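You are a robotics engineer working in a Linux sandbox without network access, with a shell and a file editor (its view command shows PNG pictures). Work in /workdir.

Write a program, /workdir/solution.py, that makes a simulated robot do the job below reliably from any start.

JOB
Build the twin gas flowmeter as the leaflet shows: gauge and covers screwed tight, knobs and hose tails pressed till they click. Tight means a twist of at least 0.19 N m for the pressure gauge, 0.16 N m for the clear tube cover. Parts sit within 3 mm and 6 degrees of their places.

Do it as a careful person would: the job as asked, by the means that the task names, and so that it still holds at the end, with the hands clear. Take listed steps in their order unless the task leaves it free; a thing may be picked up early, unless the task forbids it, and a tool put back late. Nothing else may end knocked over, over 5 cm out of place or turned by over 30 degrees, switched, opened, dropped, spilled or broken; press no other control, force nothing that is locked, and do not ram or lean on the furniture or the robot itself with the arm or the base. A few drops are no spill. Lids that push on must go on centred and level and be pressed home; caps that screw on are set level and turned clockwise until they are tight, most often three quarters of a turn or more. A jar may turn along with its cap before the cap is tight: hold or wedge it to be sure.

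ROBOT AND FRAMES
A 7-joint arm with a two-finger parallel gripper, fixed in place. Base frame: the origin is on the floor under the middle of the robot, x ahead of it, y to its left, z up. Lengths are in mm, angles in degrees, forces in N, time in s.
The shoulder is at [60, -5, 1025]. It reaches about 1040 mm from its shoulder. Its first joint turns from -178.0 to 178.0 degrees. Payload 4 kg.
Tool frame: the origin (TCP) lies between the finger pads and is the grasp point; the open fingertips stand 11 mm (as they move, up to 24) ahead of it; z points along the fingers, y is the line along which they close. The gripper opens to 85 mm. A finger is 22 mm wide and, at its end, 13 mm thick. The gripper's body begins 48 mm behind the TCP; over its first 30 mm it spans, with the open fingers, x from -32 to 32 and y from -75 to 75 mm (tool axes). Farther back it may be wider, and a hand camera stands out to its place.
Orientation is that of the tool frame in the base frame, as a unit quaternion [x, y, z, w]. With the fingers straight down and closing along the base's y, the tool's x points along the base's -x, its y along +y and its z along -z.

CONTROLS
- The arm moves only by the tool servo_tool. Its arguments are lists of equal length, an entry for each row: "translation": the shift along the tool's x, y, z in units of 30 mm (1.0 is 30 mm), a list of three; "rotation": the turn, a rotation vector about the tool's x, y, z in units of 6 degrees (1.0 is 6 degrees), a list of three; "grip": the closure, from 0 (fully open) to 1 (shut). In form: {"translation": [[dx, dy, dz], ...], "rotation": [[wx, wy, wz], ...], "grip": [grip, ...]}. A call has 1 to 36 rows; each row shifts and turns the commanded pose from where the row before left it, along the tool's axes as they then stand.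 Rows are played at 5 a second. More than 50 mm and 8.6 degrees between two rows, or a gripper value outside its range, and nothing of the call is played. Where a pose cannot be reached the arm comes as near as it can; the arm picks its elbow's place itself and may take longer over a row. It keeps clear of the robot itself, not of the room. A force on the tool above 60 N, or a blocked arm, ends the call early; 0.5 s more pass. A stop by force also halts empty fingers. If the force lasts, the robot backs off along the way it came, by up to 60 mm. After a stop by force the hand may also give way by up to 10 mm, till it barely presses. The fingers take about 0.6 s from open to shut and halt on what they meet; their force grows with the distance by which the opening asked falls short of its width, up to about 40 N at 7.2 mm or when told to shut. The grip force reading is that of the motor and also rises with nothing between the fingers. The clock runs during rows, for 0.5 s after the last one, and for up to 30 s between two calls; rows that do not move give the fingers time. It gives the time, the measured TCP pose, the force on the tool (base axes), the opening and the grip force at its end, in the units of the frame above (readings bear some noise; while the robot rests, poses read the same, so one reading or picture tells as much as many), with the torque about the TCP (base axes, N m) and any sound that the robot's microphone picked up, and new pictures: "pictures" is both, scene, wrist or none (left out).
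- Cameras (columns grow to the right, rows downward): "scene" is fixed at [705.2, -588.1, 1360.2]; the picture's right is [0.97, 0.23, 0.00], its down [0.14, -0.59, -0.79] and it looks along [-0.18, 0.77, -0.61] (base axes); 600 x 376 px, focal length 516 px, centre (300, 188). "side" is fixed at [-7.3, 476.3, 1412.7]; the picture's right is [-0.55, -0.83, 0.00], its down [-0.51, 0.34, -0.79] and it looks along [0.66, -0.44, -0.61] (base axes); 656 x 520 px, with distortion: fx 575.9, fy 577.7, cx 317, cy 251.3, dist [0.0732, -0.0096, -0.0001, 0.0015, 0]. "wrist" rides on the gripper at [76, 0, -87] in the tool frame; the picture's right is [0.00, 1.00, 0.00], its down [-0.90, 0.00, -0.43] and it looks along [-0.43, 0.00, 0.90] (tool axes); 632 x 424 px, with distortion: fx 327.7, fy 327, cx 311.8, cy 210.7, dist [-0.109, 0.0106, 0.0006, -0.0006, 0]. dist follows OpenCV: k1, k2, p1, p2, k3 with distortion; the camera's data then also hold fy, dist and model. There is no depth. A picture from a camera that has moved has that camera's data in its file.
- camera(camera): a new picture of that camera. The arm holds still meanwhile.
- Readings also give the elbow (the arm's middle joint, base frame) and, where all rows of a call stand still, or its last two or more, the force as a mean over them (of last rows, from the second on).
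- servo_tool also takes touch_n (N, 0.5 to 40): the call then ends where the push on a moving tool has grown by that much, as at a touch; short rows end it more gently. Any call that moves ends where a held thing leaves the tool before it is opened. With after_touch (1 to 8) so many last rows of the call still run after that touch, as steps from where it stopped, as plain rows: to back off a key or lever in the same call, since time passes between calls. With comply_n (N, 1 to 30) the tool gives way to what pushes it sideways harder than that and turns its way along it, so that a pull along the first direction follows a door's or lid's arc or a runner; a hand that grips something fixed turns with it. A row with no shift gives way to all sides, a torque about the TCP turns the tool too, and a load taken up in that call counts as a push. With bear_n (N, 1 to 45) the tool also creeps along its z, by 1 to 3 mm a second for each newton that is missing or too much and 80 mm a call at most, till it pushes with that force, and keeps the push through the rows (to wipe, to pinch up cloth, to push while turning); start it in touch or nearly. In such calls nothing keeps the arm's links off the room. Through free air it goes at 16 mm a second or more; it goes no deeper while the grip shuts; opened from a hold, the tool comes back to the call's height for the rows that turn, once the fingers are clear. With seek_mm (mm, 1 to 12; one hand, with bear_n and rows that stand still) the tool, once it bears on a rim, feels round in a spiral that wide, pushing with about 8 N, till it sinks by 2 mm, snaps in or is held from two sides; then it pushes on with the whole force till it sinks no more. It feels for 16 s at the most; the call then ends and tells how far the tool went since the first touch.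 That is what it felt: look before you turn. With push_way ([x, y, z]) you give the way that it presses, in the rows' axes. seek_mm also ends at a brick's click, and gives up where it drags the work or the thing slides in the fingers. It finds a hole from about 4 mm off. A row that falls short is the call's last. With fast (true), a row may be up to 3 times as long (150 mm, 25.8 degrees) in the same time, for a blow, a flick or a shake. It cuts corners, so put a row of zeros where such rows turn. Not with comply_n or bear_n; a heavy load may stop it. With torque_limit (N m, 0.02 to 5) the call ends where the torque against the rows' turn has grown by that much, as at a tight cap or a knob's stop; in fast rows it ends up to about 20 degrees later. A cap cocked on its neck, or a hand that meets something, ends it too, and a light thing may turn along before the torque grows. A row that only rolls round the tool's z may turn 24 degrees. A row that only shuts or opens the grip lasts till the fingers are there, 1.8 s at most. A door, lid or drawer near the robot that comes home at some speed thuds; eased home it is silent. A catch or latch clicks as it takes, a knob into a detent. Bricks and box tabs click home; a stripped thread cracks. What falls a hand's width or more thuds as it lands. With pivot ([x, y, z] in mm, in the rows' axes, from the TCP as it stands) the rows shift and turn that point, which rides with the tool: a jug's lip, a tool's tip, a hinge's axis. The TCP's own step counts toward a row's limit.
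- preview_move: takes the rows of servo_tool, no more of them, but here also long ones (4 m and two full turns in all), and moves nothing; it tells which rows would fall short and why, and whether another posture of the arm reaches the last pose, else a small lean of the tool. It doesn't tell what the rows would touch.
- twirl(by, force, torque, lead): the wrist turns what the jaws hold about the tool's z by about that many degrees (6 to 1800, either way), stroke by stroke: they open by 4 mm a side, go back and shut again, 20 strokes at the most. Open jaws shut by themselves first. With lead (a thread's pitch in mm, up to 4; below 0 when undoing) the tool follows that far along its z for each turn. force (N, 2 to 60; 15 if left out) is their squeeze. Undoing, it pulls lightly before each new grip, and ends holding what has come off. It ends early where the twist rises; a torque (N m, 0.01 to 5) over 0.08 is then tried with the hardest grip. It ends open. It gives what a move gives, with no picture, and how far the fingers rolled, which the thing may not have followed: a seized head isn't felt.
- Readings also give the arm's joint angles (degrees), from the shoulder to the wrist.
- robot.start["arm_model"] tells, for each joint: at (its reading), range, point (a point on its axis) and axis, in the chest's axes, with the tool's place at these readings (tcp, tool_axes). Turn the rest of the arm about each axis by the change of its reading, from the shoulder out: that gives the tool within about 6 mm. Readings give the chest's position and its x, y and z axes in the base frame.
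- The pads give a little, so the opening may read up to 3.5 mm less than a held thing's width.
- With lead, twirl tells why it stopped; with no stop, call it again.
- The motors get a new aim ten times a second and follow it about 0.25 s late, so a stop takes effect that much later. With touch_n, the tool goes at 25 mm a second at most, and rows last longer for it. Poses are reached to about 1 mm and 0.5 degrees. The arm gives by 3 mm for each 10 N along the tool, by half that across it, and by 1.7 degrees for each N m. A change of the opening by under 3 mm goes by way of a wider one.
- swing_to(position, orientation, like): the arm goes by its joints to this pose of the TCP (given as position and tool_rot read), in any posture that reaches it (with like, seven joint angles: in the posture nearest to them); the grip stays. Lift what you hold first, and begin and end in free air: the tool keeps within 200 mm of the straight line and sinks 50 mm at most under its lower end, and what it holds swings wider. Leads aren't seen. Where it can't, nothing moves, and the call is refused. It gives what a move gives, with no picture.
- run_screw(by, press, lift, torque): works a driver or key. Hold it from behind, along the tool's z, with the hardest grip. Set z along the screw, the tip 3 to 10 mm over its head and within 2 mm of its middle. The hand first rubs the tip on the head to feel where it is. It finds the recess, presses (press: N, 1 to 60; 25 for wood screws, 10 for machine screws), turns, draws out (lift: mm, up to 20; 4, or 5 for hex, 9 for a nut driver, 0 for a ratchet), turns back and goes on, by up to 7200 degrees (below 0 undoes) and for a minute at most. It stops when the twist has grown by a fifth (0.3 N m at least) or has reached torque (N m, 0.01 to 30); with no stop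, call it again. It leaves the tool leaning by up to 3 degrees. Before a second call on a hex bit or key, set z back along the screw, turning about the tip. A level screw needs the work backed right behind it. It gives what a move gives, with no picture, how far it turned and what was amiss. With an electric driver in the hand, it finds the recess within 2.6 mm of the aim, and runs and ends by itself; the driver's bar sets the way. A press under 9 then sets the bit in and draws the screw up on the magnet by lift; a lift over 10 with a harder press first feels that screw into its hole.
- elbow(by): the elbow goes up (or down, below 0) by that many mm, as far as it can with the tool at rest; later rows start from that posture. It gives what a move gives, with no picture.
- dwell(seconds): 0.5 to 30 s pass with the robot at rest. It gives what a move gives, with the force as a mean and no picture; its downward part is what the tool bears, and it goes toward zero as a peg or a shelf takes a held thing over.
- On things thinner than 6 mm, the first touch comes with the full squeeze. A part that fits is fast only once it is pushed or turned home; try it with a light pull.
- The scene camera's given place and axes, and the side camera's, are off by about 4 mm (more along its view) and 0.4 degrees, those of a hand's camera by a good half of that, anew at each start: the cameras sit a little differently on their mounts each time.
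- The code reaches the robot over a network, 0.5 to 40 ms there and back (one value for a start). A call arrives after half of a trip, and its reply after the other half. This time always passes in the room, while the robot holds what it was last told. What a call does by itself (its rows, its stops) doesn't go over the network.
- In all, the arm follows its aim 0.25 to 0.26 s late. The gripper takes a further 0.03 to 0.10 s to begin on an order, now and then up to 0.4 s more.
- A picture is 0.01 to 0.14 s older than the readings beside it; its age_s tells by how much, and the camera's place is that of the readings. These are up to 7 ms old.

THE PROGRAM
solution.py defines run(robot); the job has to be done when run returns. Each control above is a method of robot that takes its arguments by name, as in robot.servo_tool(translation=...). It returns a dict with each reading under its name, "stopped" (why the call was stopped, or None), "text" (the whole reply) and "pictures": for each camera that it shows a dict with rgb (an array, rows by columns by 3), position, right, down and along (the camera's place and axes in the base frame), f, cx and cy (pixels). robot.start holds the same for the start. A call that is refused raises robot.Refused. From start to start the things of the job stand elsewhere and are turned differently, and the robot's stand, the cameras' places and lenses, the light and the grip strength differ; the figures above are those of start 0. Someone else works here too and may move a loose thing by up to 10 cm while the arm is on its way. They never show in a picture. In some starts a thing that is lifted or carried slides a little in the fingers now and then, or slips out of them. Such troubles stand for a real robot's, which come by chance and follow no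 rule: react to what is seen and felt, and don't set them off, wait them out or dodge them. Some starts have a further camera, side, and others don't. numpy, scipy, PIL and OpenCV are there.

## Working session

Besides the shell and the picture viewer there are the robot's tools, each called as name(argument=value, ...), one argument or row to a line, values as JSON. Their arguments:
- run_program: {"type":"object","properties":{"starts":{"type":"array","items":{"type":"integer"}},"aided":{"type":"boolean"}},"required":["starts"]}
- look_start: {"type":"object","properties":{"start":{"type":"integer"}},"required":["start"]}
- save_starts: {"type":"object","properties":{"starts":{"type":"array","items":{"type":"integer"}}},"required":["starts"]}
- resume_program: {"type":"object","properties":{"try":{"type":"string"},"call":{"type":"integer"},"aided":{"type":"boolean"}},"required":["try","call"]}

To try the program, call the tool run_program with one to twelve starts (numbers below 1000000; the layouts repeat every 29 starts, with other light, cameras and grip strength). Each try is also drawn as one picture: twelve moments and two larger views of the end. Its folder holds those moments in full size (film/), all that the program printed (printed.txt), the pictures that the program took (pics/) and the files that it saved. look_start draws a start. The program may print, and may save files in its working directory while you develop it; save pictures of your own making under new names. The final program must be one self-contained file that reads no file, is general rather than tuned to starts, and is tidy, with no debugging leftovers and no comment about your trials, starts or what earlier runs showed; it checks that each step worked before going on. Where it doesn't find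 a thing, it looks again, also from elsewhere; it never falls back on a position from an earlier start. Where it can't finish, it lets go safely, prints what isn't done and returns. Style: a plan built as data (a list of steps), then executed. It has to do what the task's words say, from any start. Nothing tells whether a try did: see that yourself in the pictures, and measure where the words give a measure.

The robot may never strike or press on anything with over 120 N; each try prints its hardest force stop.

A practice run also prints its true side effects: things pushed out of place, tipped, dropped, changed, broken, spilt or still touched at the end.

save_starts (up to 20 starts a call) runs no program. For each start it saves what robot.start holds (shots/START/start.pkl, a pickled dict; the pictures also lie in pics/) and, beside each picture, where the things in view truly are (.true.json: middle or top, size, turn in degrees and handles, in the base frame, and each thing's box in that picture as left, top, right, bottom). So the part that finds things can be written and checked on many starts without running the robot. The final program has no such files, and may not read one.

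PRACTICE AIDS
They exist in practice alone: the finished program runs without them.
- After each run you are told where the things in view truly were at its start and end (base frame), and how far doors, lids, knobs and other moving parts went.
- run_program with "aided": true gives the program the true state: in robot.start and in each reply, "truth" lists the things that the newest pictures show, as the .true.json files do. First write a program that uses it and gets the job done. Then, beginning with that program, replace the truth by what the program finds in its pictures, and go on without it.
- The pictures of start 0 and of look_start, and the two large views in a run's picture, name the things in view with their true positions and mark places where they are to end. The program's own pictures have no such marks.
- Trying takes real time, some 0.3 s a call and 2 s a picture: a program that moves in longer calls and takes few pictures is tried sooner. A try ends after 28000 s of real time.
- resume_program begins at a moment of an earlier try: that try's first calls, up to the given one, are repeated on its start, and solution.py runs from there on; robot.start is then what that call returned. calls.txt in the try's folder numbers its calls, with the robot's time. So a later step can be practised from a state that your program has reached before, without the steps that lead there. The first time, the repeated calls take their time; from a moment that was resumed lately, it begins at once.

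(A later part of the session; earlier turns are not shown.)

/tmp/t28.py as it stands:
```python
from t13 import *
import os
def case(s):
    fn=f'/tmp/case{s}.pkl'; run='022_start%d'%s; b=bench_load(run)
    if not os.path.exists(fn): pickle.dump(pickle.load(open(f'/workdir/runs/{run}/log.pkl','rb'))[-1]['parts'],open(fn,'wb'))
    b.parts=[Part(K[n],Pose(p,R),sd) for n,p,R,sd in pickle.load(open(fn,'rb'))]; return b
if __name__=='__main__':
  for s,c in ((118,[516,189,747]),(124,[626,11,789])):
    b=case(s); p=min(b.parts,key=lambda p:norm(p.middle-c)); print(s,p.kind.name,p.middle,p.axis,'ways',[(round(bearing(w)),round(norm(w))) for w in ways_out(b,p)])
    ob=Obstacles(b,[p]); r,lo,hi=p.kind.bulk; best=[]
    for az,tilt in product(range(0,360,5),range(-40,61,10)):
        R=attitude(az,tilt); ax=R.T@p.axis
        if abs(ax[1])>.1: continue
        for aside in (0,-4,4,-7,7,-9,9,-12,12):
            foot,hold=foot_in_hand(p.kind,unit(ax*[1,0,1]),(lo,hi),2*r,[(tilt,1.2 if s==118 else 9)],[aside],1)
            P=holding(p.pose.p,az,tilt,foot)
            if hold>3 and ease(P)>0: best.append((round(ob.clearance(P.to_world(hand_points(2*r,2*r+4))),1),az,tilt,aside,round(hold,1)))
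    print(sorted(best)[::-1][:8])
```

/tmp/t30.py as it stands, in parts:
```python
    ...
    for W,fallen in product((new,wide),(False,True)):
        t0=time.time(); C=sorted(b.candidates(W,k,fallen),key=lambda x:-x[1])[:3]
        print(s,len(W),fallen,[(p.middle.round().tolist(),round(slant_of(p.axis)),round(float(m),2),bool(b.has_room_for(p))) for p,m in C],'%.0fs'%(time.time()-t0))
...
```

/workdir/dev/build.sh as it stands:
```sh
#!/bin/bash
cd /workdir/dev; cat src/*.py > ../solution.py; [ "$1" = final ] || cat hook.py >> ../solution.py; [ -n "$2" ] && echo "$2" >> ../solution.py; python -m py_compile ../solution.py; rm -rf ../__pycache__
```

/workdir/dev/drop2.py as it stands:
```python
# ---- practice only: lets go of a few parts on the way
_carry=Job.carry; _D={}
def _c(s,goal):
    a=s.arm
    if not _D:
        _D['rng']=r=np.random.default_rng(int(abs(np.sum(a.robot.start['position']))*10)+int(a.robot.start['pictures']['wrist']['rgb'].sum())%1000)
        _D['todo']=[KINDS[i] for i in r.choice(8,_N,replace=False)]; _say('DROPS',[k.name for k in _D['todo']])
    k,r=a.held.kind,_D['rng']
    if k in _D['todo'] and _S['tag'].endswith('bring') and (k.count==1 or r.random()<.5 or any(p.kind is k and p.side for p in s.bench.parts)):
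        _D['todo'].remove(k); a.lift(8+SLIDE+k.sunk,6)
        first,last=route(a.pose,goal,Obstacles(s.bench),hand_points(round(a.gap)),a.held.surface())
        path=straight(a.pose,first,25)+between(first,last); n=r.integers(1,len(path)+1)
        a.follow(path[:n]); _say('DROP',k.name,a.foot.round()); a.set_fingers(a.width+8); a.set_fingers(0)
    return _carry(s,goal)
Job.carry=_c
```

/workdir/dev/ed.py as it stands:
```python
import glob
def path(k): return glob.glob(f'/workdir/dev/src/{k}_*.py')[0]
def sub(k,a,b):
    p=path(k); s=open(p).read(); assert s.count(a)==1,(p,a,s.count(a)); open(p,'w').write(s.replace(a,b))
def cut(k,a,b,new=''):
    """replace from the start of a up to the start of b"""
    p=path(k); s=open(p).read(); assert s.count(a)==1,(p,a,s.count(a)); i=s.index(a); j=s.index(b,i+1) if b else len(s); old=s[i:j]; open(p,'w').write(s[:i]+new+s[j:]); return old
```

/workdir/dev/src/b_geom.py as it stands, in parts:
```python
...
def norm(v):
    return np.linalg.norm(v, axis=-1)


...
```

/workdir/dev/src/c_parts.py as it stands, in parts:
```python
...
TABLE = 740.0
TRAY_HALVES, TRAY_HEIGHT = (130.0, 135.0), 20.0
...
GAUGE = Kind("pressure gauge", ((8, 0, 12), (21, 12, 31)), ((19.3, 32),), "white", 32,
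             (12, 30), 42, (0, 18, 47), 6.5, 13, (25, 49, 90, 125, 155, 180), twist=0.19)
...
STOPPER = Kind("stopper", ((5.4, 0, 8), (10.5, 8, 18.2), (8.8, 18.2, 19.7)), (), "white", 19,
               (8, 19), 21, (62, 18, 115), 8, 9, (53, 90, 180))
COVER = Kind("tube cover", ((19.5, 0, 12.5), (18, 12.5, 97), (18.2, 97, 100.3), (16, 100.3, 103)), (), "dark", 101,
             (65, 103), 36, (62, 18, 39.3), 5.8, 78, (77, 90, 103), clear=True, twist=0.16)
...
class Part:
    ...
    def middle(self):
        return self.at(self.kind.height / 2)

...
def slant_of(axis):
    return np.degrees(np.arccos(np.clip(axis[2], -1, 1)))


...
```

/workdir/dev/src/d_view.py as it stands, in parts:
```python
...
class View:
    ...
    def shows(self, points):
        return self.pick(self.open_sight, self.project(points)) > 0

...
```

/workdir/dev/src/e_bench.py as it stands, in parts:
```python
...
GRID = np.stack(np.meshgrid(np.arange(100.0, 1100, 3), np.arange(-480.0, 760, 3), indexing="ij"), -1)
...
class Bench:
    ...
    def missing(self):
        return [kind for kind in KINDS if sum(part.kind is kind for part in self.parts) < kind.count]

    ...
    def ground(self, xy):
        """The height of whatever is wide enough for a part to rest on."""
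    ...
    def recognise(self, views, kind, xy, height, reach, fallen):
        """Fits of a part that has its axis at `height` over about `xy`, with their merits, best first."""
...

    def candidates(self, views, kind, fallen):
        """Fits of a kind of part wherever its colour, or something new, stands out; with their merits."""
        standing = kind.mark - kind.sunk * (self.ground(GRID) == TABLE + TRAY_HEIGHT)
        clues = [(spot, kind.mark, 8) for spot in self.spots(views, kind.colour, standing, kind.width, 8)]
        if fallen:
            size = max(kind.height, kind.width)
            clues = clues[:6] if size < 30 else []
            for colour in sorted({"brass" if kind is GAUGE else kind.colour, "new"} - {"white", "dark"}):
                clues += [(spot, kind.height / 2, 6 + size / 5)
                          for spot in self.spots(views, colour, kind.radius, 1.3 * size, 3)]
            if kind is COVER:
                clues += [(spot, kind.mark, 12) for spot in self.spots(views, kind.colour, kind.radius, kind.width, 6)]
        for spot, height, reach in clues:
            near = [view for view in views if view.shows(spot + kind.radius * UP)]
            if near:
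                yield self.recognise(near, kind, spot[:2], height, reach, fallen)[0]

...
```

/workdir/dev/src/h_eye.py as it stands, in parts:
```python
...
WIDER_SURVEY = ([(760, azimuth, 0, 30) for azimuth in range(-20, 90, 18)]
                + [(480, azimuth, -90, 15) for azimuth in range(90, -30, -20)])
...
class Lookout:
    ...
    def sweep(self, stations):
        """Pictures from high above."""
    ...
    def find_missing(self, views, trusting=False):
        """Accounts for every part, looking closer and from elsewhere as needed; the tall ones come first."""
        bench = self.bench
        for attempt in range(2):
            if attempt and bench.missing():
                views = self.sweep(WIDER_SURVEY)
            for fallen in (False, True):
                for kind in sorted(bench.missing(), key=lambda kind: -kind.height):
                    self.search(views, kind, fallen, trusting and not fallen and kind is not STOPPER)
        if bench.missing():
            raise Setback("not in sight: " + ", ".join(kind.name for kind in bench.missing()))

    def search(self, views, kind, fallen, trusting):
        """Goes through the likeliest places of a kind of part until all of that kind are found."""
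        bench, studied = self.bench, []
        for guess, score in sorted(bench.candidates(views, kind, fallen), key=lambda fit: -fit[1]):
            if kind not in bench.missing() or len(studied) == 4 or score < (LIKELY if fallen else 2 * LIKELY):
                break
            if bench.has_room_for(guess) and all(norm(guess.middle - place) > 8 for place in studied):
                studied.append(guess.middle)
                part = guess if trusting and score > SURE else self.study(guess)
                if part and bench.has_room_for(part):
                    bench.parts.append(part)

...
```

View /workdir/v/a.png

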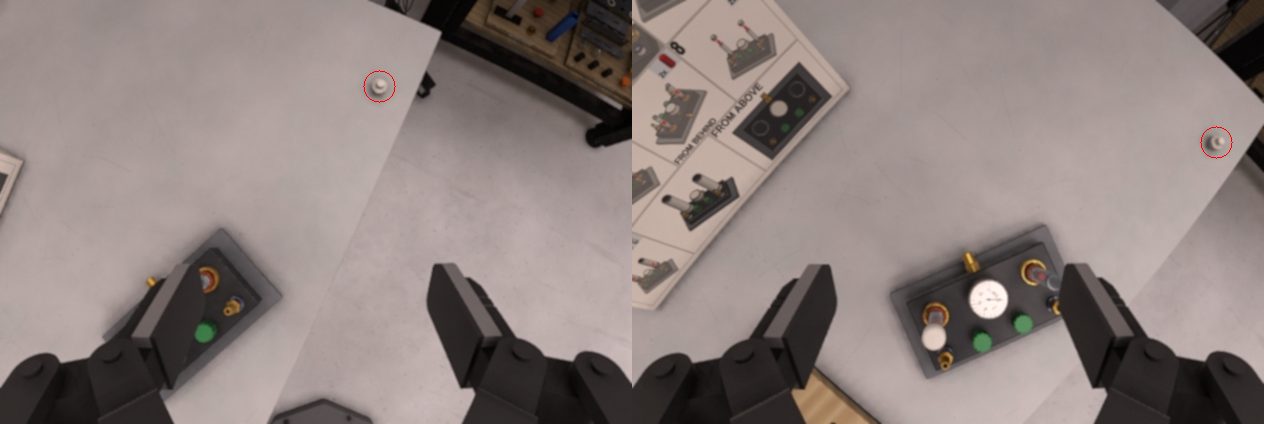

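```bash
cd /workdir/dev; cat > /tmp/e7.py <<'E'
import sys,re,glob; sys.path.insert(0,'/workdir/dev')
from ed import *
cut('e','    def candidates(','        for spot, height, reach in clues:','''    def candidates(self, views, kind, fallen, breadth):
        """Fits of a kind of part wherever its colour, or something new, stands out; with their merits."""
        def spots(colour, heights, size, most):
            return self.spots(views, colour, heights, size, most * breadth)

        standing = kind.mark - kind.sunk * (self.ground(GRID) == TABLE + TRAY_HEIGHT)
        size, clues = max(kind.height, kind.width), []
        if size < 30 or not fallen:
            clues += [(spot, kind.mark, 8) for spot in spots(kind.colour, standing, kind.width, 8 - 2 * fallen)]
        if fallen:
            for colour in sorted({"brass" if kind is GAUGE else kind.colour, "new"} - {"white", "dark"}):
                clues += [(spot, kind.height / 2, 6 + size / 5) for spot in spots(colour, kind.radius, 1.3 * size, 3)]
            if kind is COVER:
                clues += [(spot, kind.mark, 12) for spot in spots(kind.colour, kind.radius, kind.width, 6)]
''')
cut('h','        for attempt in range(2):','        if bench.missing():\n            raise','''        for breadth in (1, 3):
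            if breadth > 1 and bench.missing():
                views = self.sweep(WIDER_SURVEY)
            for fallen in (False, True):
                for kind in sorted(bench.missing(), key=lambda kind: -kind.height):
                    fits = bench.candidates(views, kind, fallen, breadth)
                    self.search(kind, fits, fallen, trusting and not fallen and kind is not STOPPER)
''')
sub('h','def search(self, views, kind, fallen, trusting):','def search(self, kind, fits, fallen, trusting):')
sub('h','sorted(bench.candidates(views, kind, fallen), key','sorted(fits, key')
E
python /tmp/e7.py; ./build.sh dev; cd /tmp; sed -i 's/b.candidates(W,k,fallen)/b.candidates(W,k,fallen,1 if W is new else 3)/; s/for s,k,c in ((119.*/for s,k,c in ((128,STOPPER,[934,-414,750]),):/' t30.py; python t30.py
```

```text
128 10 False [([733.0, -59.0, 828.0], 0, 0.16, True), ([793.0, -179.0, 750.0], 0, 0.09, True), ([825.0, -167.0, 750.0], 0, 0.06, True)] 1s
128 10 True [([206.0, 265.0, 750.0], 57, 0.26, True), ([776.0, -199.0, 750.0], 0, 0.17, True), ([733.0, -59.0, 828.0], 0, 0.16, True)] 5s
128 13 False [([745.0, -72.0, 828.0], 0, 0.08, True), ([483.0, 284.0, 873.0], 0, 0.07, True), ([743.0, -60.0, 828.0], 0, 0.06, True)] 2s
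128 13 True [([955.0, 181.0, 751.0], 91, 0.15, False), ([735.0, -60.0, 788.0], 0, 0.14, False), ([757.0, -74.0, 788.0], 52, 0.13, False)] 8s
```

```bash
cd /tmp; cat > t32.py <<'E'
from t28 import *
b=case(128); c=np.array([934,-414,750.]); V=views('022_start128',0,9999); wide=[v for v in V if v.d['name'].endswith('find_missing')][-13:]
for h in (19,10):
    S=b.spots(wide,'white',h,21,60); print(h,len(S),[i for i,s in enumerate(S) if norm((s-c)[:2])<20],[s.round()[:2].tolist() for s in S[:12]])
near=[v for v in wide if v.shows(c)]
for xy,h,r in ((c[:2],10,8),):
    print([(p.middle.round(),round(slant_of(p.axis)),round(m,2)) for p,m in b.recognise(near,STOPPER,xy,h,r,True)])
E
python t32.py
```

```text
19 60 [] [[739.0, -60.0], [745.0, -75.0], [262.0, 210.0], [634.0, 309.0], [217.0, 255.0], [352.0, 120.0], [337.0, 132.0], [391.0, 78.0], [670.0, -366.0], [778.0, -9.0], [700.0, 51.0], [286.0, 183.0]]
10 60 [] [[742.0, -57.0], [211.0, 255.0], [784.0, -9.0], [262.0, 204.0], [634.0, 309.0], [709.0, 54.0], [283.0, 183.0], [805.0, -57.0], [790.0, -180.0], [658.0, 33.0], [334.0, 132.0], [640.0, -27.0]]
[(array([ 934., -414.,  750.]), 180, np.float64(0.39)), (array([ 932., -411.,  750.]), 0, np.float64(0.39)), (array([ 937., -416.,  750.]), 53, np.float64(0.24)), (array([ 934., -413.,  751.]), 90, np.float64(0.14))]
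```

```bash
cd /workdir/dev; python - <<'E'
import sys; sys.path.insert(0,'/workdir/dev')
from ed import *
sub('e','kind.width, 8 - 2 * fallen)]','kind.width, 7 if fallen else 10)]')
E
./build.sh dev "_N=3
$(cat drop2.py)"; rm -f ../runs/01[0-7]_*/log.pkl.bak; df -h /workdir | tail -1
```

```text
/dev/vda        252G  5.8G   76G   8% /
```

run_program(
  starts=[118,119,124,129,131,135,137,138,139,142],
  aided=true,
)

```text
start 118: the program ran to its end; ended at 1615 s after 922 calls; force stops 0; side effects: none; picture: runs/023_start118/film.png
truly, at the start (base frame, mm): gas block middle [595.0, 153.0, 768.0], turned -131.0 degrees; rubber seal cup middle [404.0, 433.0, 770.0], turned 161.0 degrees; scale tube middle [538.0, 474.0, 784.0], turned -44.0 degrees; red float middle [352.0, 279.0, 749.0], turned -28.0 degrees; white tube stopper middle [267.0, 374.0, 750.0], turned -12.0 degrees; rubber seal cup middle [608.0, 324.0, 769.0], turned 52.0 degrees; scale tube middle [584.0, 429.0, 784.0], turned -44.0 degrees; red float middle [704.0, 347.0, 749.0], turned 63.0 degrees; white tube stopper middle [507.0, 575.0, 750.0], turned 106.0 degrees; pressure gauge middle [431.0, 317.0, 776.0], turned -44.0 degrees; clear tube cover middle [467.0, 478.0, 811.0], turned 14.0 degrees; green valve knob middle [562.0, 290.0, 769.0], turned 119.0 degrees; brass hose tail middle [272.0, 300.0, 760.0], turned 163.0 degrees; clear tube cover middle [631.0, 379.0, 811.0], turned -44.0 degrees; green valve knob middle [462.0, 266.0, 769.0], turned 84.0 degrees; brass hose tail middle [727.0, 107.0, 760.0], turned 155.0 degrees
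truly, at the end (base frame, mm): gas block middle [595.0, 153.0, 768.0], turned -131.0 degrees; rubber seal cup middle [564.0, 97.0, 788.0], turned 109.0 degrees; scale tube middle [563.0, 97.0, 823.0], turned -78.0 degrees; red float middle [564.0, 98.0, 812.0], turned -80.0 degrees; white tube stopper middle [564.0, 98.0, 865.0], turned -63.0 degrees; rubber seal cup middle [646.0, 190.0, 788.0], turned 18.0 degrees; scale tube middle [646.0, 190.0, 823.0], turned -20.0 degrees; red float middle [646.0, 189.0, 812.0], turned -15.0 degrees; white tube stopper middle [646.0, 190.0, 865.0], turned 72.0 degrees; pressure gauge middle [605.0, 144.0, 803.0], turned -63.0 degrees; clear tube cover middle [564.0, 98.0, 831.0], turned -21.0 degrees; green valve knob middle [588.0, 193.0, 794.0], turned 175.0 degrees; brass hose tail middle [525.0, 121.0, 802.0], turned 61.0 degrees; clear tube cover middle [646.0, 190.0, 831.0], turned -54.0 degrees; green valve knob middle [555.0, 155.0, 794.0], turned 68.0 degrees; brass hose tail middle [618.0, 226.0, 802.0], turned 168.0 degrees
press the right hose tail till it clicks: the hose tail slipped out of the fingers
seat the right seal cup: the seal cup slipped out of the fingers
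screw the right tube cover tight: the tube cover slipped out of the fingers
The flowmeter is built.

start 119: the program ran to its end; ended at 2815 s after 1426 calls; force stops 0; side effects: none; picture: runs/023_start119/film.png
truly, at the start (base frame, mm): gas block middle [745.0, 166.0, 768.0], turned -41.0 degrees; rubber seal cup middle [519.0, 301.0, 769.0], turned 152.0 degrees; scale tube middle [551.0, 484.0, 784.0], turned -45.0 degrees; red float middle [621.0, 495.0, 749.0], turned -56.0 degrees; white tube stopper middle [429.0, 260.0, 750.0], turned -167.0 degrees; rubber seal cup middle [528.0, 365.0, 769.0], turned 54.0 degrees; scale tube middle [597.0, 439.0, 784.0], turned -45.0 degrees; red float middle [632.0, 291.0, 749.0], turned 57.0 degrees; white tube stopper middle [585.0, 175.0, 750.0], turned -126.0 degrees; pressure gauge middle [442.0, 329.0, 776.0], turned -45.0 degrees; clear tube cover middle [473.0, 482.0, 811.0], turned -83.0 degrees; green valve knob middle [397.0, 446.0, 769.0], turned 133.0 degrees; brass hose tail middle [598.0, 107.0, 760.0], turned 8.0 degrees; clear tube cover middle [615.0, 372.0, 811.0], turned 180.0 degrees; green valve knob middle [448.0, 422.0, 769.0], turned 19.0 degrees; brass hose tail middle [722.0, 373.0, 760.0], turned 161.0 degrees
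truly, at the end (base frame, mm): gas block middle [745.0, 166.0, 768.0], turned -41.0 degrees; rubber seal cup middle [801.0, 136.0, 788.0], turned -5.0 degrees; scale tube middle [706.0, 217.0, 823.0], turned -71.0 degrees; red float middle [800.0, 135.0, 812.0], turned -100.0 degrees; white tube stopper middle [706.0, 217.0, 865.0], turned 162.0 degrees; rubber seal cup middle [707.0, 217.0, 788.0], turned 43.0 degrees; scale tube middle [800.0, 136.0, 823.0], turned -3.0 degrees; red float middle [706.0, 217.0, 812.0], turned -61.0 degrees; white tube stopper middle [801.0, 136.0, 865.0], turned -73.0 degrees; pressure gauge middle [754.0, 176.0, 803.0], turned -124.0 degrees; clear tube cover middle [707.0, 217.0, 831.0], turned -107.0 degrees; green valve knob middle [705.0, 159.0, 794.0], turned 93.0 degrees; brass hose tail middle [671.0, 188.0, 802.0], turned 14.0 degrees; clear tube cover middle [801.0, 135.0, 831.0], turned -168.0 degrees; green valve knob middle [743.0, 126.0, 794.0], turned -8.0 degrees; brass hose tail middle [777.0, 96.0, 802.0], turned -127.0 degrees
press the left hose tail till it clicks: the hose tail slipped out of the fingers
seat the right seal cup: the seal cup slipped out of the fingers
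seat the right seal cup: not in sight: seal cup
seat the right seal cup: not in sight: seal cup
seat the right seal cup: not in sight: seal cup
stand the right scale tube in its cup: the scale tube slipped out of the fingers
The flowmeter is built.

start 124: the program ran to its end; ended at 1741 s after 1000 calls; force stops 0; side effects: fm stop0 on the floor; picture: runs/023_start124/film.png
truly, at the start (base frame, mm): gas block middle [650.0, 44.0, 768.0], turned -122.0 degrees; rubber seal cup middle [363.0, 451.0, 769.0], turned 25.0 degrees; scale tube middle [453.0, 446.0, 784.0], turned -48.0 degrees; red float middle [462.0, 188.0, 749.0], turned 126.0 degrees; white tube stopper middle [251.0, 479.0, 750.0], turned 68.0 degrees; rubber seal cup middle [400.0, 254.0, 769.0], turned -29.0 degrees; scale tube middle [496.0, 399.0, 784.0], turned -48.0 degrees; red float middle [644.0, 227.0, 749.0], turned -7.0 degrees; white tube stopper middle [582.0, 442.0, 750.0], turned -164.0 degrees; pressure gauge middle [336.0, 297.0, 776.0], turned -48.0 degrees; clear tube cover middle [405.0, 495.0, 811.0], turned -48.0 degrees; green valve knob middle [272.0, 404.0, 769.0], turned -73.0 degrees; brass hose tail middle [206.0, 312.0, 760.0], turned 147.0 degrees; clear tube cover middle [492.0, 306.0, 811.0], turned 150.0 degrees; green valve knob middle [313.0, 374.0, 769.0], turned -138.0 degrees; brass hose tail middle [727.0, 248.0, 760.0], turned 123.0 degrees
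truly, at the end (base frame, mm): gas block middle [650.0, 44.0, 768.0], turned -122.0 degrees; rubber seal cup middle [694.0, 89.0, 788.0], turned -8.0 degrees; scale tube middle [629.0, -16.0, 823.0], turned -101.0 degrees; red float middle [629.0, -16.0, 812.0], turned 146.0 degrees; white tube stopper middle [111.0, 158.0, 11.0], turned 105.0 degrees; rubber seal cup middle [629.0, -16.0, 789.0], turned -69.0 degrees; scale tube middle [694.0, 89.0, 823.0], turned -82.0 degrees; red float middle [694.0, 89.0, 812.0], turned -27.0 degrees; white tube stopper middle [695.0, 89.0, 865.0], turned 164.0 degrees; pressure gauge middle [662.0, 37.0, 803.0], turned -86.0 degrees; clear tube cover middle [405.0, 495.0, 811.0], turned -48.0 degrees; green valve knob middle [610.0, 40.0, 794.0], turned -130.0 degrees; brass hose tail middle [586.0, 2.0, 802.0], turned 81.0 degrees; clear tube cover middle [492.0, 306.0, 811.0], turned 150.0 degrees; green valve knob middle [637.0, 82.0, 794.0], turned 145.0 degrees; brass hose tail middle [661.0, 120.0, 802.0], turned 114.0 degrees
stand the right scale tube in its cup: the scale tube slipped out of the fingers
put the stopper on the right tube: the stopper slipped out of the fingers
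put the stopper on the right tube: not in sight: stopper
put the stopper on the right tube: not in sight: stopper
put the stopper on the right tube: not in sight: stopper
put the stopper on the right tube: not in sight: stopper
Not done: put the stopper on the right tube; screw the left tube cover tight; screw the right tube cover tight

start 129: the program ran to its end; ended at 2656 s after 1315 calls; force stops 0; side effects: none; picture: runs/023_start129/film.png
truly, at the start (base frame, mm): gas block middle [782.0, 125.0, 768.0], turned -40.0 degrees; rubber seal cup middle [510.0, 390.0, 769.0], turned 6.0 degrees; scale tube middle [551.0, 413.0, 784.0], turned -45.0 degrees; red float middle [558.0, 134.0, 749.0], turned -84.0 degrees; white tube stopper middle [460.0, 150.0, 750.0], turned -62.0 degrees; rubber seal cup middle [522.0, 226.0, 769.0], turned -109.0 degrees; scale tube middle [597.0, 368.0, 784.0], turned -45.0 degrees; red float middle [585.0, 43.0, 749.0], turned 177.0 degrees; white tube stopper middle [315.0, 362.0, 750.0], turned -11.0 degrees; pressure gauge middle [442.0, 258.0, 776.0], turned -45.0 degrees; clear tube cover middle [501.0, 459.0, 811.0], turned -45.0 degrees; green valve knob middle [460.0, 424.0, 769.0], turned 158.0 degrees; brass hose tail middle [629.0, 419.0, 760.0], turned 49.0 degrees; clear tube cover middle [596.0, 281.0, 811.0], turned -166.0 degrees; green valve knob middle [515.0, 283.0, 769.0], turned -118.0 degrees; brass hose tail middle [648.0, 92.0, 760.0], turned 0.0 degrees
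truly, at the end (base frame, mm): gas block middle [782.0, 125.0, 768.0], turned -40.0 degrees; rubber seal cup middle [743.0, 175.0, 788.0], turned -61.0 degrees; scale tube middle [743.0, 175.0, 823.0], turned -130.0 degrees; red float middle [742.0, 175.0, 812.0], turned -14.0 degrees; white tube stopper middle [743.0, 175.0, 865.0], turned 67.0 degrees; rubber seal cup middle [839.0, 96.0, 788.0], turned 141.0 degrees; scale tube middle [839.0, 96.0, 823.0], turned -27.0 degrees; red float middle [839.0, 96.0, 812.0], turned -97.0 degrees; white tube stopper middle [839.0, 95.0, 865.0], turned 61.0 degrees; pressure gauge middle [791.0, 135.0, 803.0], turned 14.0 degrees; clear tube cover middle [838.0, 96.0, 831.0], turned -64.0 degrees; green valve knob middle [781.0, 85.0, 794.0], turned -155.0 degrees; brass hose tail middle [708.0, 146.0, 802.0], turned 26.0 degrees; clear tube cover middle [743.0, 175.0, 831.0], turned -173.0 degrees; green valve knob middle [743.0, 117.0, 794.0], turned -125.0 degrees; brass hose tail middle [816.0, 56.0, 802.0], turned -71.0 degrees
press the right valve knob till it clicks: the valve knob slipped out of the fingers
press the right hose tail till it clicks: the hose tail slipped out of the fingers
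put the stopper on the left tube: the stopper slipped out of the fingers
put the stopper on the right tube: the stopper slipped out of the fingers
put the stopper on the right tube: the stopper slipped out of the fingers
The flowmeter is built.

start 131: the program ran to its end; ended at 1933 s after 945 calls; force stops 0; side effects: none; picture: runs/023_start131/film.png
truly, at the start (base frame, mm): gas block middle [698.0, 126.0, 768.0], turned 113.0 degrees; rubber seal cup middle [541.0, 439.0, 769.0], turned -136.0 degrees; scale tube middle [547.0, 483.0, 784.0], turned -46.0 degrees; red float middle [591.0, 255.0, 749.0], turned 144.0 degrees; white tube stopper middle [677.0, 355.0, 750.0], turned 105.0 degrees; rubber seal cup middle [492.0, 236.0, 769.0], turned -36.0 degrees; scale tube middle [592.0, 437.0, 784.0], turned -46.0 degrees; red float middle [492.0, 608.0, 749.0], turned 91.0 degrees; white tube stopper middle [327.0, 311.0, 750.0], turned 61.0 degrees; pressure gauge middle [436.0, 329.0, 776.0], turned -46.0 degrees; clear tube cover middle [458.0, 403.0, 811.0], turned 166.0 degrees; green valve knob middle [369.0, 371.0, 769.0], turned 94.0 degrees; brass hose tail middle [300.0, 437.0, 760.0], turned -11.0 degrees; clear tube cover middle [647.0, 401.0, 811.0], turned -64.0 degrees; green valve knob middle [578.0, 350.0, 769.0], turned 43.0 degrees; brass hose tail middle [585.0, 621.0, 760.0], turned 22.0 degrees
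truly, at the end (base frame, mm): gas block middle [699.0, 126.0, 768.0], turned 113.0 degrees; rubber seal cup middle [662.0, 177.0, 788.0], turned -161.0 degrees; scale tube middle [662.0, 177.0, 823.0], turned -74.0 degrees; red float middle [709.0, 64.0, 812.0], turned 66.0 degrees; white tube stopper middle [662.0, 177.0, 865.0], turned 41.0 degrees; rubber seal cup middle [709.0, 64.0, 788.0], turned -64.0 degrees; scale tube middle [709.0, 64.0, 823.0], turned -34.0 degrees; red float middle [662.0, 176.0, 812.0], turned 52.0 degrees; white tube stopper middle [709.0, 64.0, 865.0], turned 17.0 degrees; pressure gauge middle [686.0, 121.0, 803.0], turned -66.0 degrees; clear tube cover middle [710.0, 63.0, 831.0], turned 133.0 degrees; green valve knob middle [737.0, 115.0, 794.0], turned -86.0 degrees; brass hose tail middle [755.0, 73.0, 802.0], turned -21.0 degrees; clear tube cover middle [662.0, 178.0, 831.0], turned -77.0 degrees; green valve knob middle [718.0, 161.0, 794.0], turned 24.0 degrees; brass hose tail middle [701.0, 203.0, 802.0], turned 70.0 degrees
screw the pressure gauge tight: the pressure gauge slipped out of the fingers
press the left valve knob till it clicks: the valve knob slipped out of the fingers
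drop the left float into its tube: the float slipped out of the fingers
The flowmeter is built.

start 135: the simulator could not run this start; take another

start 137: the program ran to its end; ended at 1935 s after 1008 calls; force stops 0; side effects: none; picture: runs/023_start137/film.png
truly, at the start (base frame, mm): gas block middle [714.0, -4.0, 768.0], turned 156.0 degrees; rubber seal cup middle [413.0, 290.0, 770.0], turned 75.0 degrees; scale tube middle [495.0, 390.0, 784.0], turned -44.0 degrees; red float middle [567.0, 392.0, 749.0], turned 166.0 degrees; white tube stopper middle [291.0, 347.0, 750.0], turned 79.0 degrees; rubber seal cup middle [484.0, 233.0, 769.0], turned 138.0 degrees; scale tube middle [541.0, 345.0, 784.0], turned -44.0 degrees; red float middle [518.0, 54.0, 749.0], turned 16.0 degrees; white tube stopper middle [729.0, 243.0, 750.0], turned 145.0 degrees; pressure gauge middle [389.0, 232.0, 776.0], turned -44.0 degrees; clear tube cover middle [433.0, 416.0, 811.0], turned 134.0 degrees; green valve knob middle [412.0, 369.0, 769.0], turned 177.0 degrees; brass hose tail middle [294.0, 207.0, 760.0], turned 177.0 degrees; clear tube cover middle [585.0, 317.0, 811.0], turned 37.0 degrees; green valve knob middle [533.0, 283.0, 769.0], turned -126.0 degrees; brass hose tail middle [639.0, 236.0, 760.0], turned 20.0 degrees
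truly, at the end (base frame, mm): gas block middle [714.0, -4.0, 768.0], turned 156.0 degrees; rubber seal cup middle [651.0, 8.0, 788.0], turned 29.0 degrees; scale tube middle [651.0, 8.0, 823.0], turned -55.0 degrees; red float middle [765.0, -40.0, 812.0], turned -2.0 degrees; white tube stopper middle [651.0, 8.0, 865.0], turned -52.0 degrees; rubber seal cup middle [765.0, -41.0, 788.0], turned 126.0 degrees; scale tube middle [765.0, -41.0, 823.0], turned -38.0 degrees; red float middle [651.0, 9.0, 812.0], turned 8.0 degrees; white tube stopper middle [765.0, -41.0, 865.0], turned 117.0 degrees; pressure gauge middle [708.0, -17.0, 803.0], turned -73.0 degrees; clear tube cover middle [652.0, 8.0, 831.0], turned 94.0 degrees; green valve knob middle [704.0, 34.0, 794.0], turned 44.0 degrees; brass hose tail middle [662.0, 53.0, 802.0], turned -85.0 degrees; clear tube cover middle [765.0, -42.0, 831.0], turned 6.0 degrees; green valve knob middle [749.0, 14.0, 794.0], turned -155.0 degrees; brass hose tail middle [791.0, -4.0, 802.0], turned -2.0 degrees
press the right hose tail till it clicks: the hose tail slipped out of the fingers
seat the left seal cup: the seal cup slipped out of the fingers
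put the stopper on the left tube: the stopper slipped out of the fingers
The flowmeter is built.

start 138: the simulator could not run this start; take another

start 139: the program ran to its end; ended at 2298 s after 1269 calls; force stops 0; side effects: none; picture: runs/023_start139/film.png
truly, at the start (base frame, mm): gas block middle [676.0, 153.0, 768.0], turned -45.0 degrees; rubber seal cup middle [457.0, 252.0, 769.0], turned 60.0 degrees; scale tube middle [516.0, 448.0, 784.0], turned -45.0 degrees; red float middle [529.0, 527.0, 749.0], turned -114.0 degrees; white tube stopper middle [338.0, 274.0, 750.0], turned 151.0 degrees; rubber seal cup middle [506.0, 242.0, 769.0], turned 153.0 degrees; scale tube middle [561.0, 403.0, 784.0], turned -45.0 degrees; red float middle [573.0, 478.0, 749.0], turned -19.0 degrees; white tube stopper middle [392.0, 179.0, 750.0], turned -38.0 degrees; pressure gauge middle [407.0, 294.0, 776.0], turned -45.0 degrees; clear tube cover middle [418.0, 460.0, 811.0], turned 137.0 degrees; green valve knob middle [411.0, 390.0, 769.0], turned 60.0 degrees; brass hose tail middle [802.0, 274.0, 760.0], turned -107.0 degrees; clear tube cover middle [590.0, 320.0, 811.0], turned -17.0 degrees; green valve knob middle [346.0, 373.0, 769.0], turned -101.0 degrees; brass hose tail middle [629.0, 51.0, 760.0], turned 85.0 degrees
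truly, at the end (base frame, mm): gas block middle [676.0, 153.0, 768.0], turned -45.0 degrees; rubber seal cup middle [730.0, 119.0, 788.0], turned 38.0 degrees; scale tube middle [641.0, 206.0, 823.0], turned -70.0 degrees; red float middle [729.0, 120.0, 812.0], turned -107.0 degrees; white tube stopper middle [641.0, 206.0, 865.0], turned 126.0 degrees; rubber seal cup middle [642.0, 206.0, 788.0], turned 145.0 degrees; scale tube middle [730.0, 119.0, 823.0], turned -74.0 degrees; red float middle [641.0, 206.0, 812.0], turned -29.0 degrees; white tube stopper middle [730.0, 120.0, 865.0], turned 64.0 degrees; pressure gauge middle [686.0, 163.0, 803.0], turned -61.0 degrees; clear tube cover middle [642.0, 207.0, 831.0], turned 108.0 degrees; green valve knob middle [636.0, 149.0, 794.0], turned 12.0 degrees; brass hose tail middle [704.0, 81.0, 802.0], turned 145.0 degrees; clear tube cover middle [730.0, 119.0, 831.0], turned -47.0 degrees; green valve knob middle [672.0, 113.0, 794.0], turned -108.0 degrees; brass hose tail middle [604.0, 180.0, 802.0], turned 98.0 degrees
press the right valve knob till it clicks: the valve knob slipped out of the fingers
press the left hose tail till it clicks: the hose tail slipped out of the fingers
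press the right hose tail till it clicks: the hose tail slipped out of the fingers
press the right hose tail till it clicks: the hose tail slipped out of the fingers
drop the left float into its tube: the float slipped out of the fingers
drop the right float into its tube: the fingers did not close on the float
The flowmeter is built.

start 142: the program ran to its end; ended at 905 s after 524 calls; force stops 0; side effects: none; picture: runs/023_start142/film.png
truly, at the start (base frame, mm): gas block middle [693.0, 41.0, 768.0], turned 76.0 degrees; rubber seal cup middle [390.0, 427.0, 769.0], turned 139.0 degrees; scale tube middle [478.0, 429.0, 784.0], turned -41.0 degrees; red float middle [620.0, 397.0, 749.0], turned 101.0 degrees; white tube stopper middle [417.0, 130.0, 750.0], turned 127.0 degrees; rubber seal cup middle [314.0, 314.0, 769.0], turned 3.0 degrees; scale tube middle [526.0, 388.0, 784.0], turned -41.0 degrees; red float middle [587.0, 249.0, 749.0], turned 79.0 degrees; white tube stopper middle [290.0, 441.0, 750.0], turned -111.0 degrees; pressure gauge middle [380.0, 267.0, 776.0], turned -41.0 degrees; clear tube cover middle [424.0, 472.0, 811.0], turned -41.0 degrees; green valve knob middle [442.0, 262.0, 769.0], turned 122.0 degrees; brass hose tail middle [502.0, 98.0, 760.0], turned 143.0 degrees; clear tube cover middle [534.0, 312.0, 811.0], turned -105.0 degrees; green valve knob middle [442.0, 371.0, 769.0], turned 1.0 degrees; brass hose tail middle [609.0, 229.0, 760.0], turned -47.0 degrees
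truly, at the end (base frame, mm): gas block middle [693.0, 41.0, 768.0], turned 76.0 degrees; rubber seal cup middle [390.0, 427.0, 769.0], turned 139.0 degrees; scale tube middle [478.0, 429.0, 784.0], turned -41.0 degrees; red float middle [620.0, 397.0, 749.0], turned 101.0 degrees; white tube stopper middle [417.0, 130.0, 750.0], turned 127.0 degrees; rubber seal cup middle [314.0, 314.0, 769.0], turned 3.0 degrees; scale tube middle [526.0, 388.0, 784.0], turned -41.0 degrees; red float middle [587.0, 249.0, 749.0], turned 79.0 degrees; white tube stopper middle [290.0, 441.0, 750.0], turned -111.0 degrees; pressure gauge middle [680.0, 45.0, 803.0], turned -71.0 degrees; clear tube cover middle [424.0, 472.0, 811.0], turned -41.0 degrees; green valve knob middle [717.0, 10.0, 794.0], turned 49.0 degrees; brass hose tail middle [706.0, -34.0, 802.0], turned 127.0 degrees; clear tube cover middle [534.0, 312.0, 811.0], turned -105.0 degrees; green valve knob middle [729.0, 58.0, 794.0], turned -48.0 degrees; brass hose tail middle [740.0, 86.0, 800.0], turned -120.0 degrees
press the right hose tail till it clicks: the hose tail slipped out of the fingers
press the right hose tail till it clicks: not in sight: hose tail
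press the right hose tail till it clicks: not in sight: hose tail
press the right hose tail till it clicks: not in sight: hose tail
press the right hose tail till it clicks: not in sight: hose tail
Not done: press the right hose tail till it clicks; seat the left seal cup; seat the right seal cup; stand the left scale tube in its cup; stand the right scale tube in its cup; drop the left float into its tube; drop the right float into its tube; put the stopper on the left tube; put the stopper on the right tube; screw the left tube cover tight; screw the right tube cover tight
```

```bash
cd /workdir; ls runs | grep 023; ls runs/023_start135 runs/023_start138 2>&1 | head; for s in 118 119 124 129 131 137 139 142; do echo $s $(grep "DROP " runs/023_start$s/log.txt | sed 's/.*DROP//'); done; dev/lg 023_start119 "study <cup|SETBACK|inspect cup" 150 | head -24; dev/lg 023_start142 "study|SETBACK|inspect tail" 150 | tail -12
```

```text
023_start118
023_start119
023_start124
023_start129
023_start131
023_start135
023_start137
023_start138
023_start139
023_start142
runs/023_start135:
bench.pkl
log.txt
pics
printed.txt
solution.py

runs/023_start138:
bench.pkl
log.txt
118 hose tail [509. 144. 804.] seal cup [533. 243. 835.] tube cover [482. 455. 862.]
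119 hose tail [719. 326. 797.] seal cup [711. 223. 836.] scale tube [598. 439. 819.]
124 scale tube [562. 305. 836.] stopper [628. 12. 877.]
129 valve knob [744. 186. 862.] hose tail [716. 83. 815.] stopper [316. 363. 877.]
131 pressure gauge [685. 122. 811.] valve knob [601. 282. 876.] float [687. 123. 878.]
137 hose tail [593. 128. 801.] seal cup [693. 98. 841.] stopper [764. -39. 879.]
139 valve knob [616. 207. 837.] hose tail [747. 253. 810.] float [641. 256. 874.]
142 hose tail [741. 101. 803.]
 547 #283 /push_in/bring SETBACK the hose tail slipped out of the fingers
 878 #481 inspect cup -1 => <cup [707. 217. 788.] s1 err[0.1 -0. -1.2] t0> (1s)
 898 #495 /push_in/bring SETBACK the seal cup slipped out of the fingers
 952 #530 inspect cup 1
 1018 #568 study <cup [980. -482. 751.] s90 err[272.5 -699.2 -37.6] t0> m0.00 (1s)
 1062 #582 study <cup [737. 270. 751.] s91 err[29.5 53.3 -37.5] t0> m0.06 (1s)
 1062 #582 /recover/find_missing SETBACK not in sight: seal cup
 1123 #618 inspect cup 1
 1210 #658 study <cup [985. -488. 751.] s90 err[277.8 -705.3 -37.6] t0> m0.00 (1s)
 1210 #658 /recover/find_missing SETBACK not in sight: seal cup
 1272 #694 inspect cup 1
 1353 #734 study <cup [986. -489. 751.] s91 err[279.1 -705.8 -37.6] t0> m0.00 (1s)
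 1375 #743 study <cup [740. 278. 750.] s180 err[42.5 37. -40.5] t92> m0.00 (1s)
 1375 #743 /recover/find_missing SETBACK not in sight: seal cup
 1442 #778 inspect cup 1 (1s)
 1471 #788 study <cup [696. 241. 789.] s90 err[-0.7 0.4 -0.7] t92> => <cup [697. 242. 789.] s91 err[0.2 0.5 -0.6] t92> m0.74 (1s)
 1522 #815 study <cup [316. 505. 750.] s90 err[-0.1 0.3 -0.7] t90> => <cup [316. 506. 751.] s88 err[-0.3 0.9 0.1] t90> m0.84 (1s)
 1572 #842 study <cup [316. 528. 750.] s0 err[0.3 -0.1 -0.5] t180> => <cup [316. 529. 750.] s180 err[-0.4 0.8 -0.5] t180> m0.77 (1s)
 1627 #869 study <cup [316. 528. 751.] s90 err[4.4 2.6 0.4] t90> => <cup [312. 526. 751.] s91 err[-0.2 0.7 0.2] t90> m0.80 (1s)
 1685 #900 study <cup [316. 528. 750.] s1 err[-0.2 -0.1 0.2] t0> => <cup [316. 529. 750.] s0 err[-0.4 0.7 -0.5] t0> m0.86 (1s)
 1756 #934 inspect cup 1 => <cup [800. 136. 788.] s1 err[-0.5 1. -1.1] t0>
 1847 #984 /push_in/bring SETBACK the scale tube slipped out of the fingers
 87 #53 study <stopper [289. 441. 750.] s0 err[-0.8 0.3 -0.1] t0> => <stopper [290. 442. 750.] s0 err[-0.1 0.6 -0.1] t0> m0.60 (1s)
 98 #61 study <stopper [417. 131. 750.] s0 err[-0.4 0.5 -0.1] t0> => <stopper [417. 130. 750.] s0 err[0.4 0.3 -0.1] t0> m0.60 (1s)
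 424 #240 inspect tail -1 => <tail [706. -34. 801.] s0 err[0.3 -0.3 -1.] t0>
 447 #255 /push_in/bring SETBACK the hose tail slipped out of the fingers
 509 #291 inspect tail 1
 559 #322 /recover/find_missing SETBACK not in sight: hose tail
 623 #357 inspect tail 1
 674 #388 /recover/find_missing SETBACK not in sight: hose tail
 738 #424 inspect tail 1
 788 #455 /recover/find_missing SETBACK not in sight: hose tail
 853 #491 inspect tail 1
 903 #522 /recover/find_missing SETBACK not in sight: hose tail
```

```bash
cd /workdir; for s in 129 139; do echo == $s; dev/lg 023_start$s "SETBACK|DROP |^ *[0-9]+ #[0-9]+ take .*=>|nudge" 190 | grep -B1 SETBACK | grep -v "^--"; done
```

```text
== 129
 402 #223 DROP valve knob [744. 186. 862.]
 404 #225 /push_in/bring SETBACK the valve knob slipped out of the fingers
 667 #375 DROP hose tail [716. 83. 815.]
 669 #377 /push_in/bring SETBACK the hose tail slipped out of the fingers
 1324 #717 DROP stopper [316. 363. 877.]
 1327 #719 /push_in/bring SETBACK the stopper slipped out of the fingers
 1604 #854 take <stopper [369. 506. 751.] s91 err[0.1 0.1 -0.3] t90> => T(P[362. 518. 770.] az119 t-30 > P[370. 510. 764.] az-18 t61 w21+13 )
 1618 #860 /push_in/bring/turn_over/set_out/put_down SETBACK the stopper slipped out of the fingers
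 1808 #945 take <stopper [391. 484. 750.] s89 err[0.3 -0.2 -0.7] t90> => T(P[392. 470. 769.] az-86 t-30 > P[370. 510. 764.] az-18 t59 w21+13 ) (1s)
 1818 #949 /push_in/bring/turn_over/set_out/put_down/carry SETBACK the stopper slipped out of the fingers
== 139
 331 #189 DROP valve knob [616. 207. 837.]
 334 #191 /push_in/bring SETBACK the valve knob slipped out of the fingers
 460 #274 DROP hose tail [747. 253. 810.]
 462 #276 /push_in/bring SETBACK the hose tail slipped out of the fingers
 578 #356 take <tail [700. 276. 747.] s90 err[0.1 0.6 0.] t90> => T(P[701. 277. 767.] az45 t5 > P[342. 553. 768.] az33 t5 w16+13 ) (2s)
 581 #358 /push_in/bring/turn_over/set_out/put_down/carry SETBACK the hose tail slipped out of the fingers
 798 #476 take <tail [341. 528. 760.] s0 err[0.6 0.3 0.5] t0> => T(P[341. 528. 787.] az62 t0 > P[704. 82. 828.] az7 t0 w10+13 ) (1s)
 801 #478 /push_in/bring/carry SETBACK the hose tail slipped out of the fingers
 1153 #688 DROP float [641. 256. 874.]
 1156 #690 /drop_in/bring SETBACK the float slipped out of the fingers
 1421 #835 take <float [701. 265. 745.] s90 err[1.1 -0.5 -0.1] t90> => T(P[701. 265. 767.] az-68 t0 > P[532. 120. 767.] az-16 t0 w10+13 ) (3s)
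 1492 #871 /drop_in/bring/turn_over/set_out/take SETBACK the fingers did not close on the float
```

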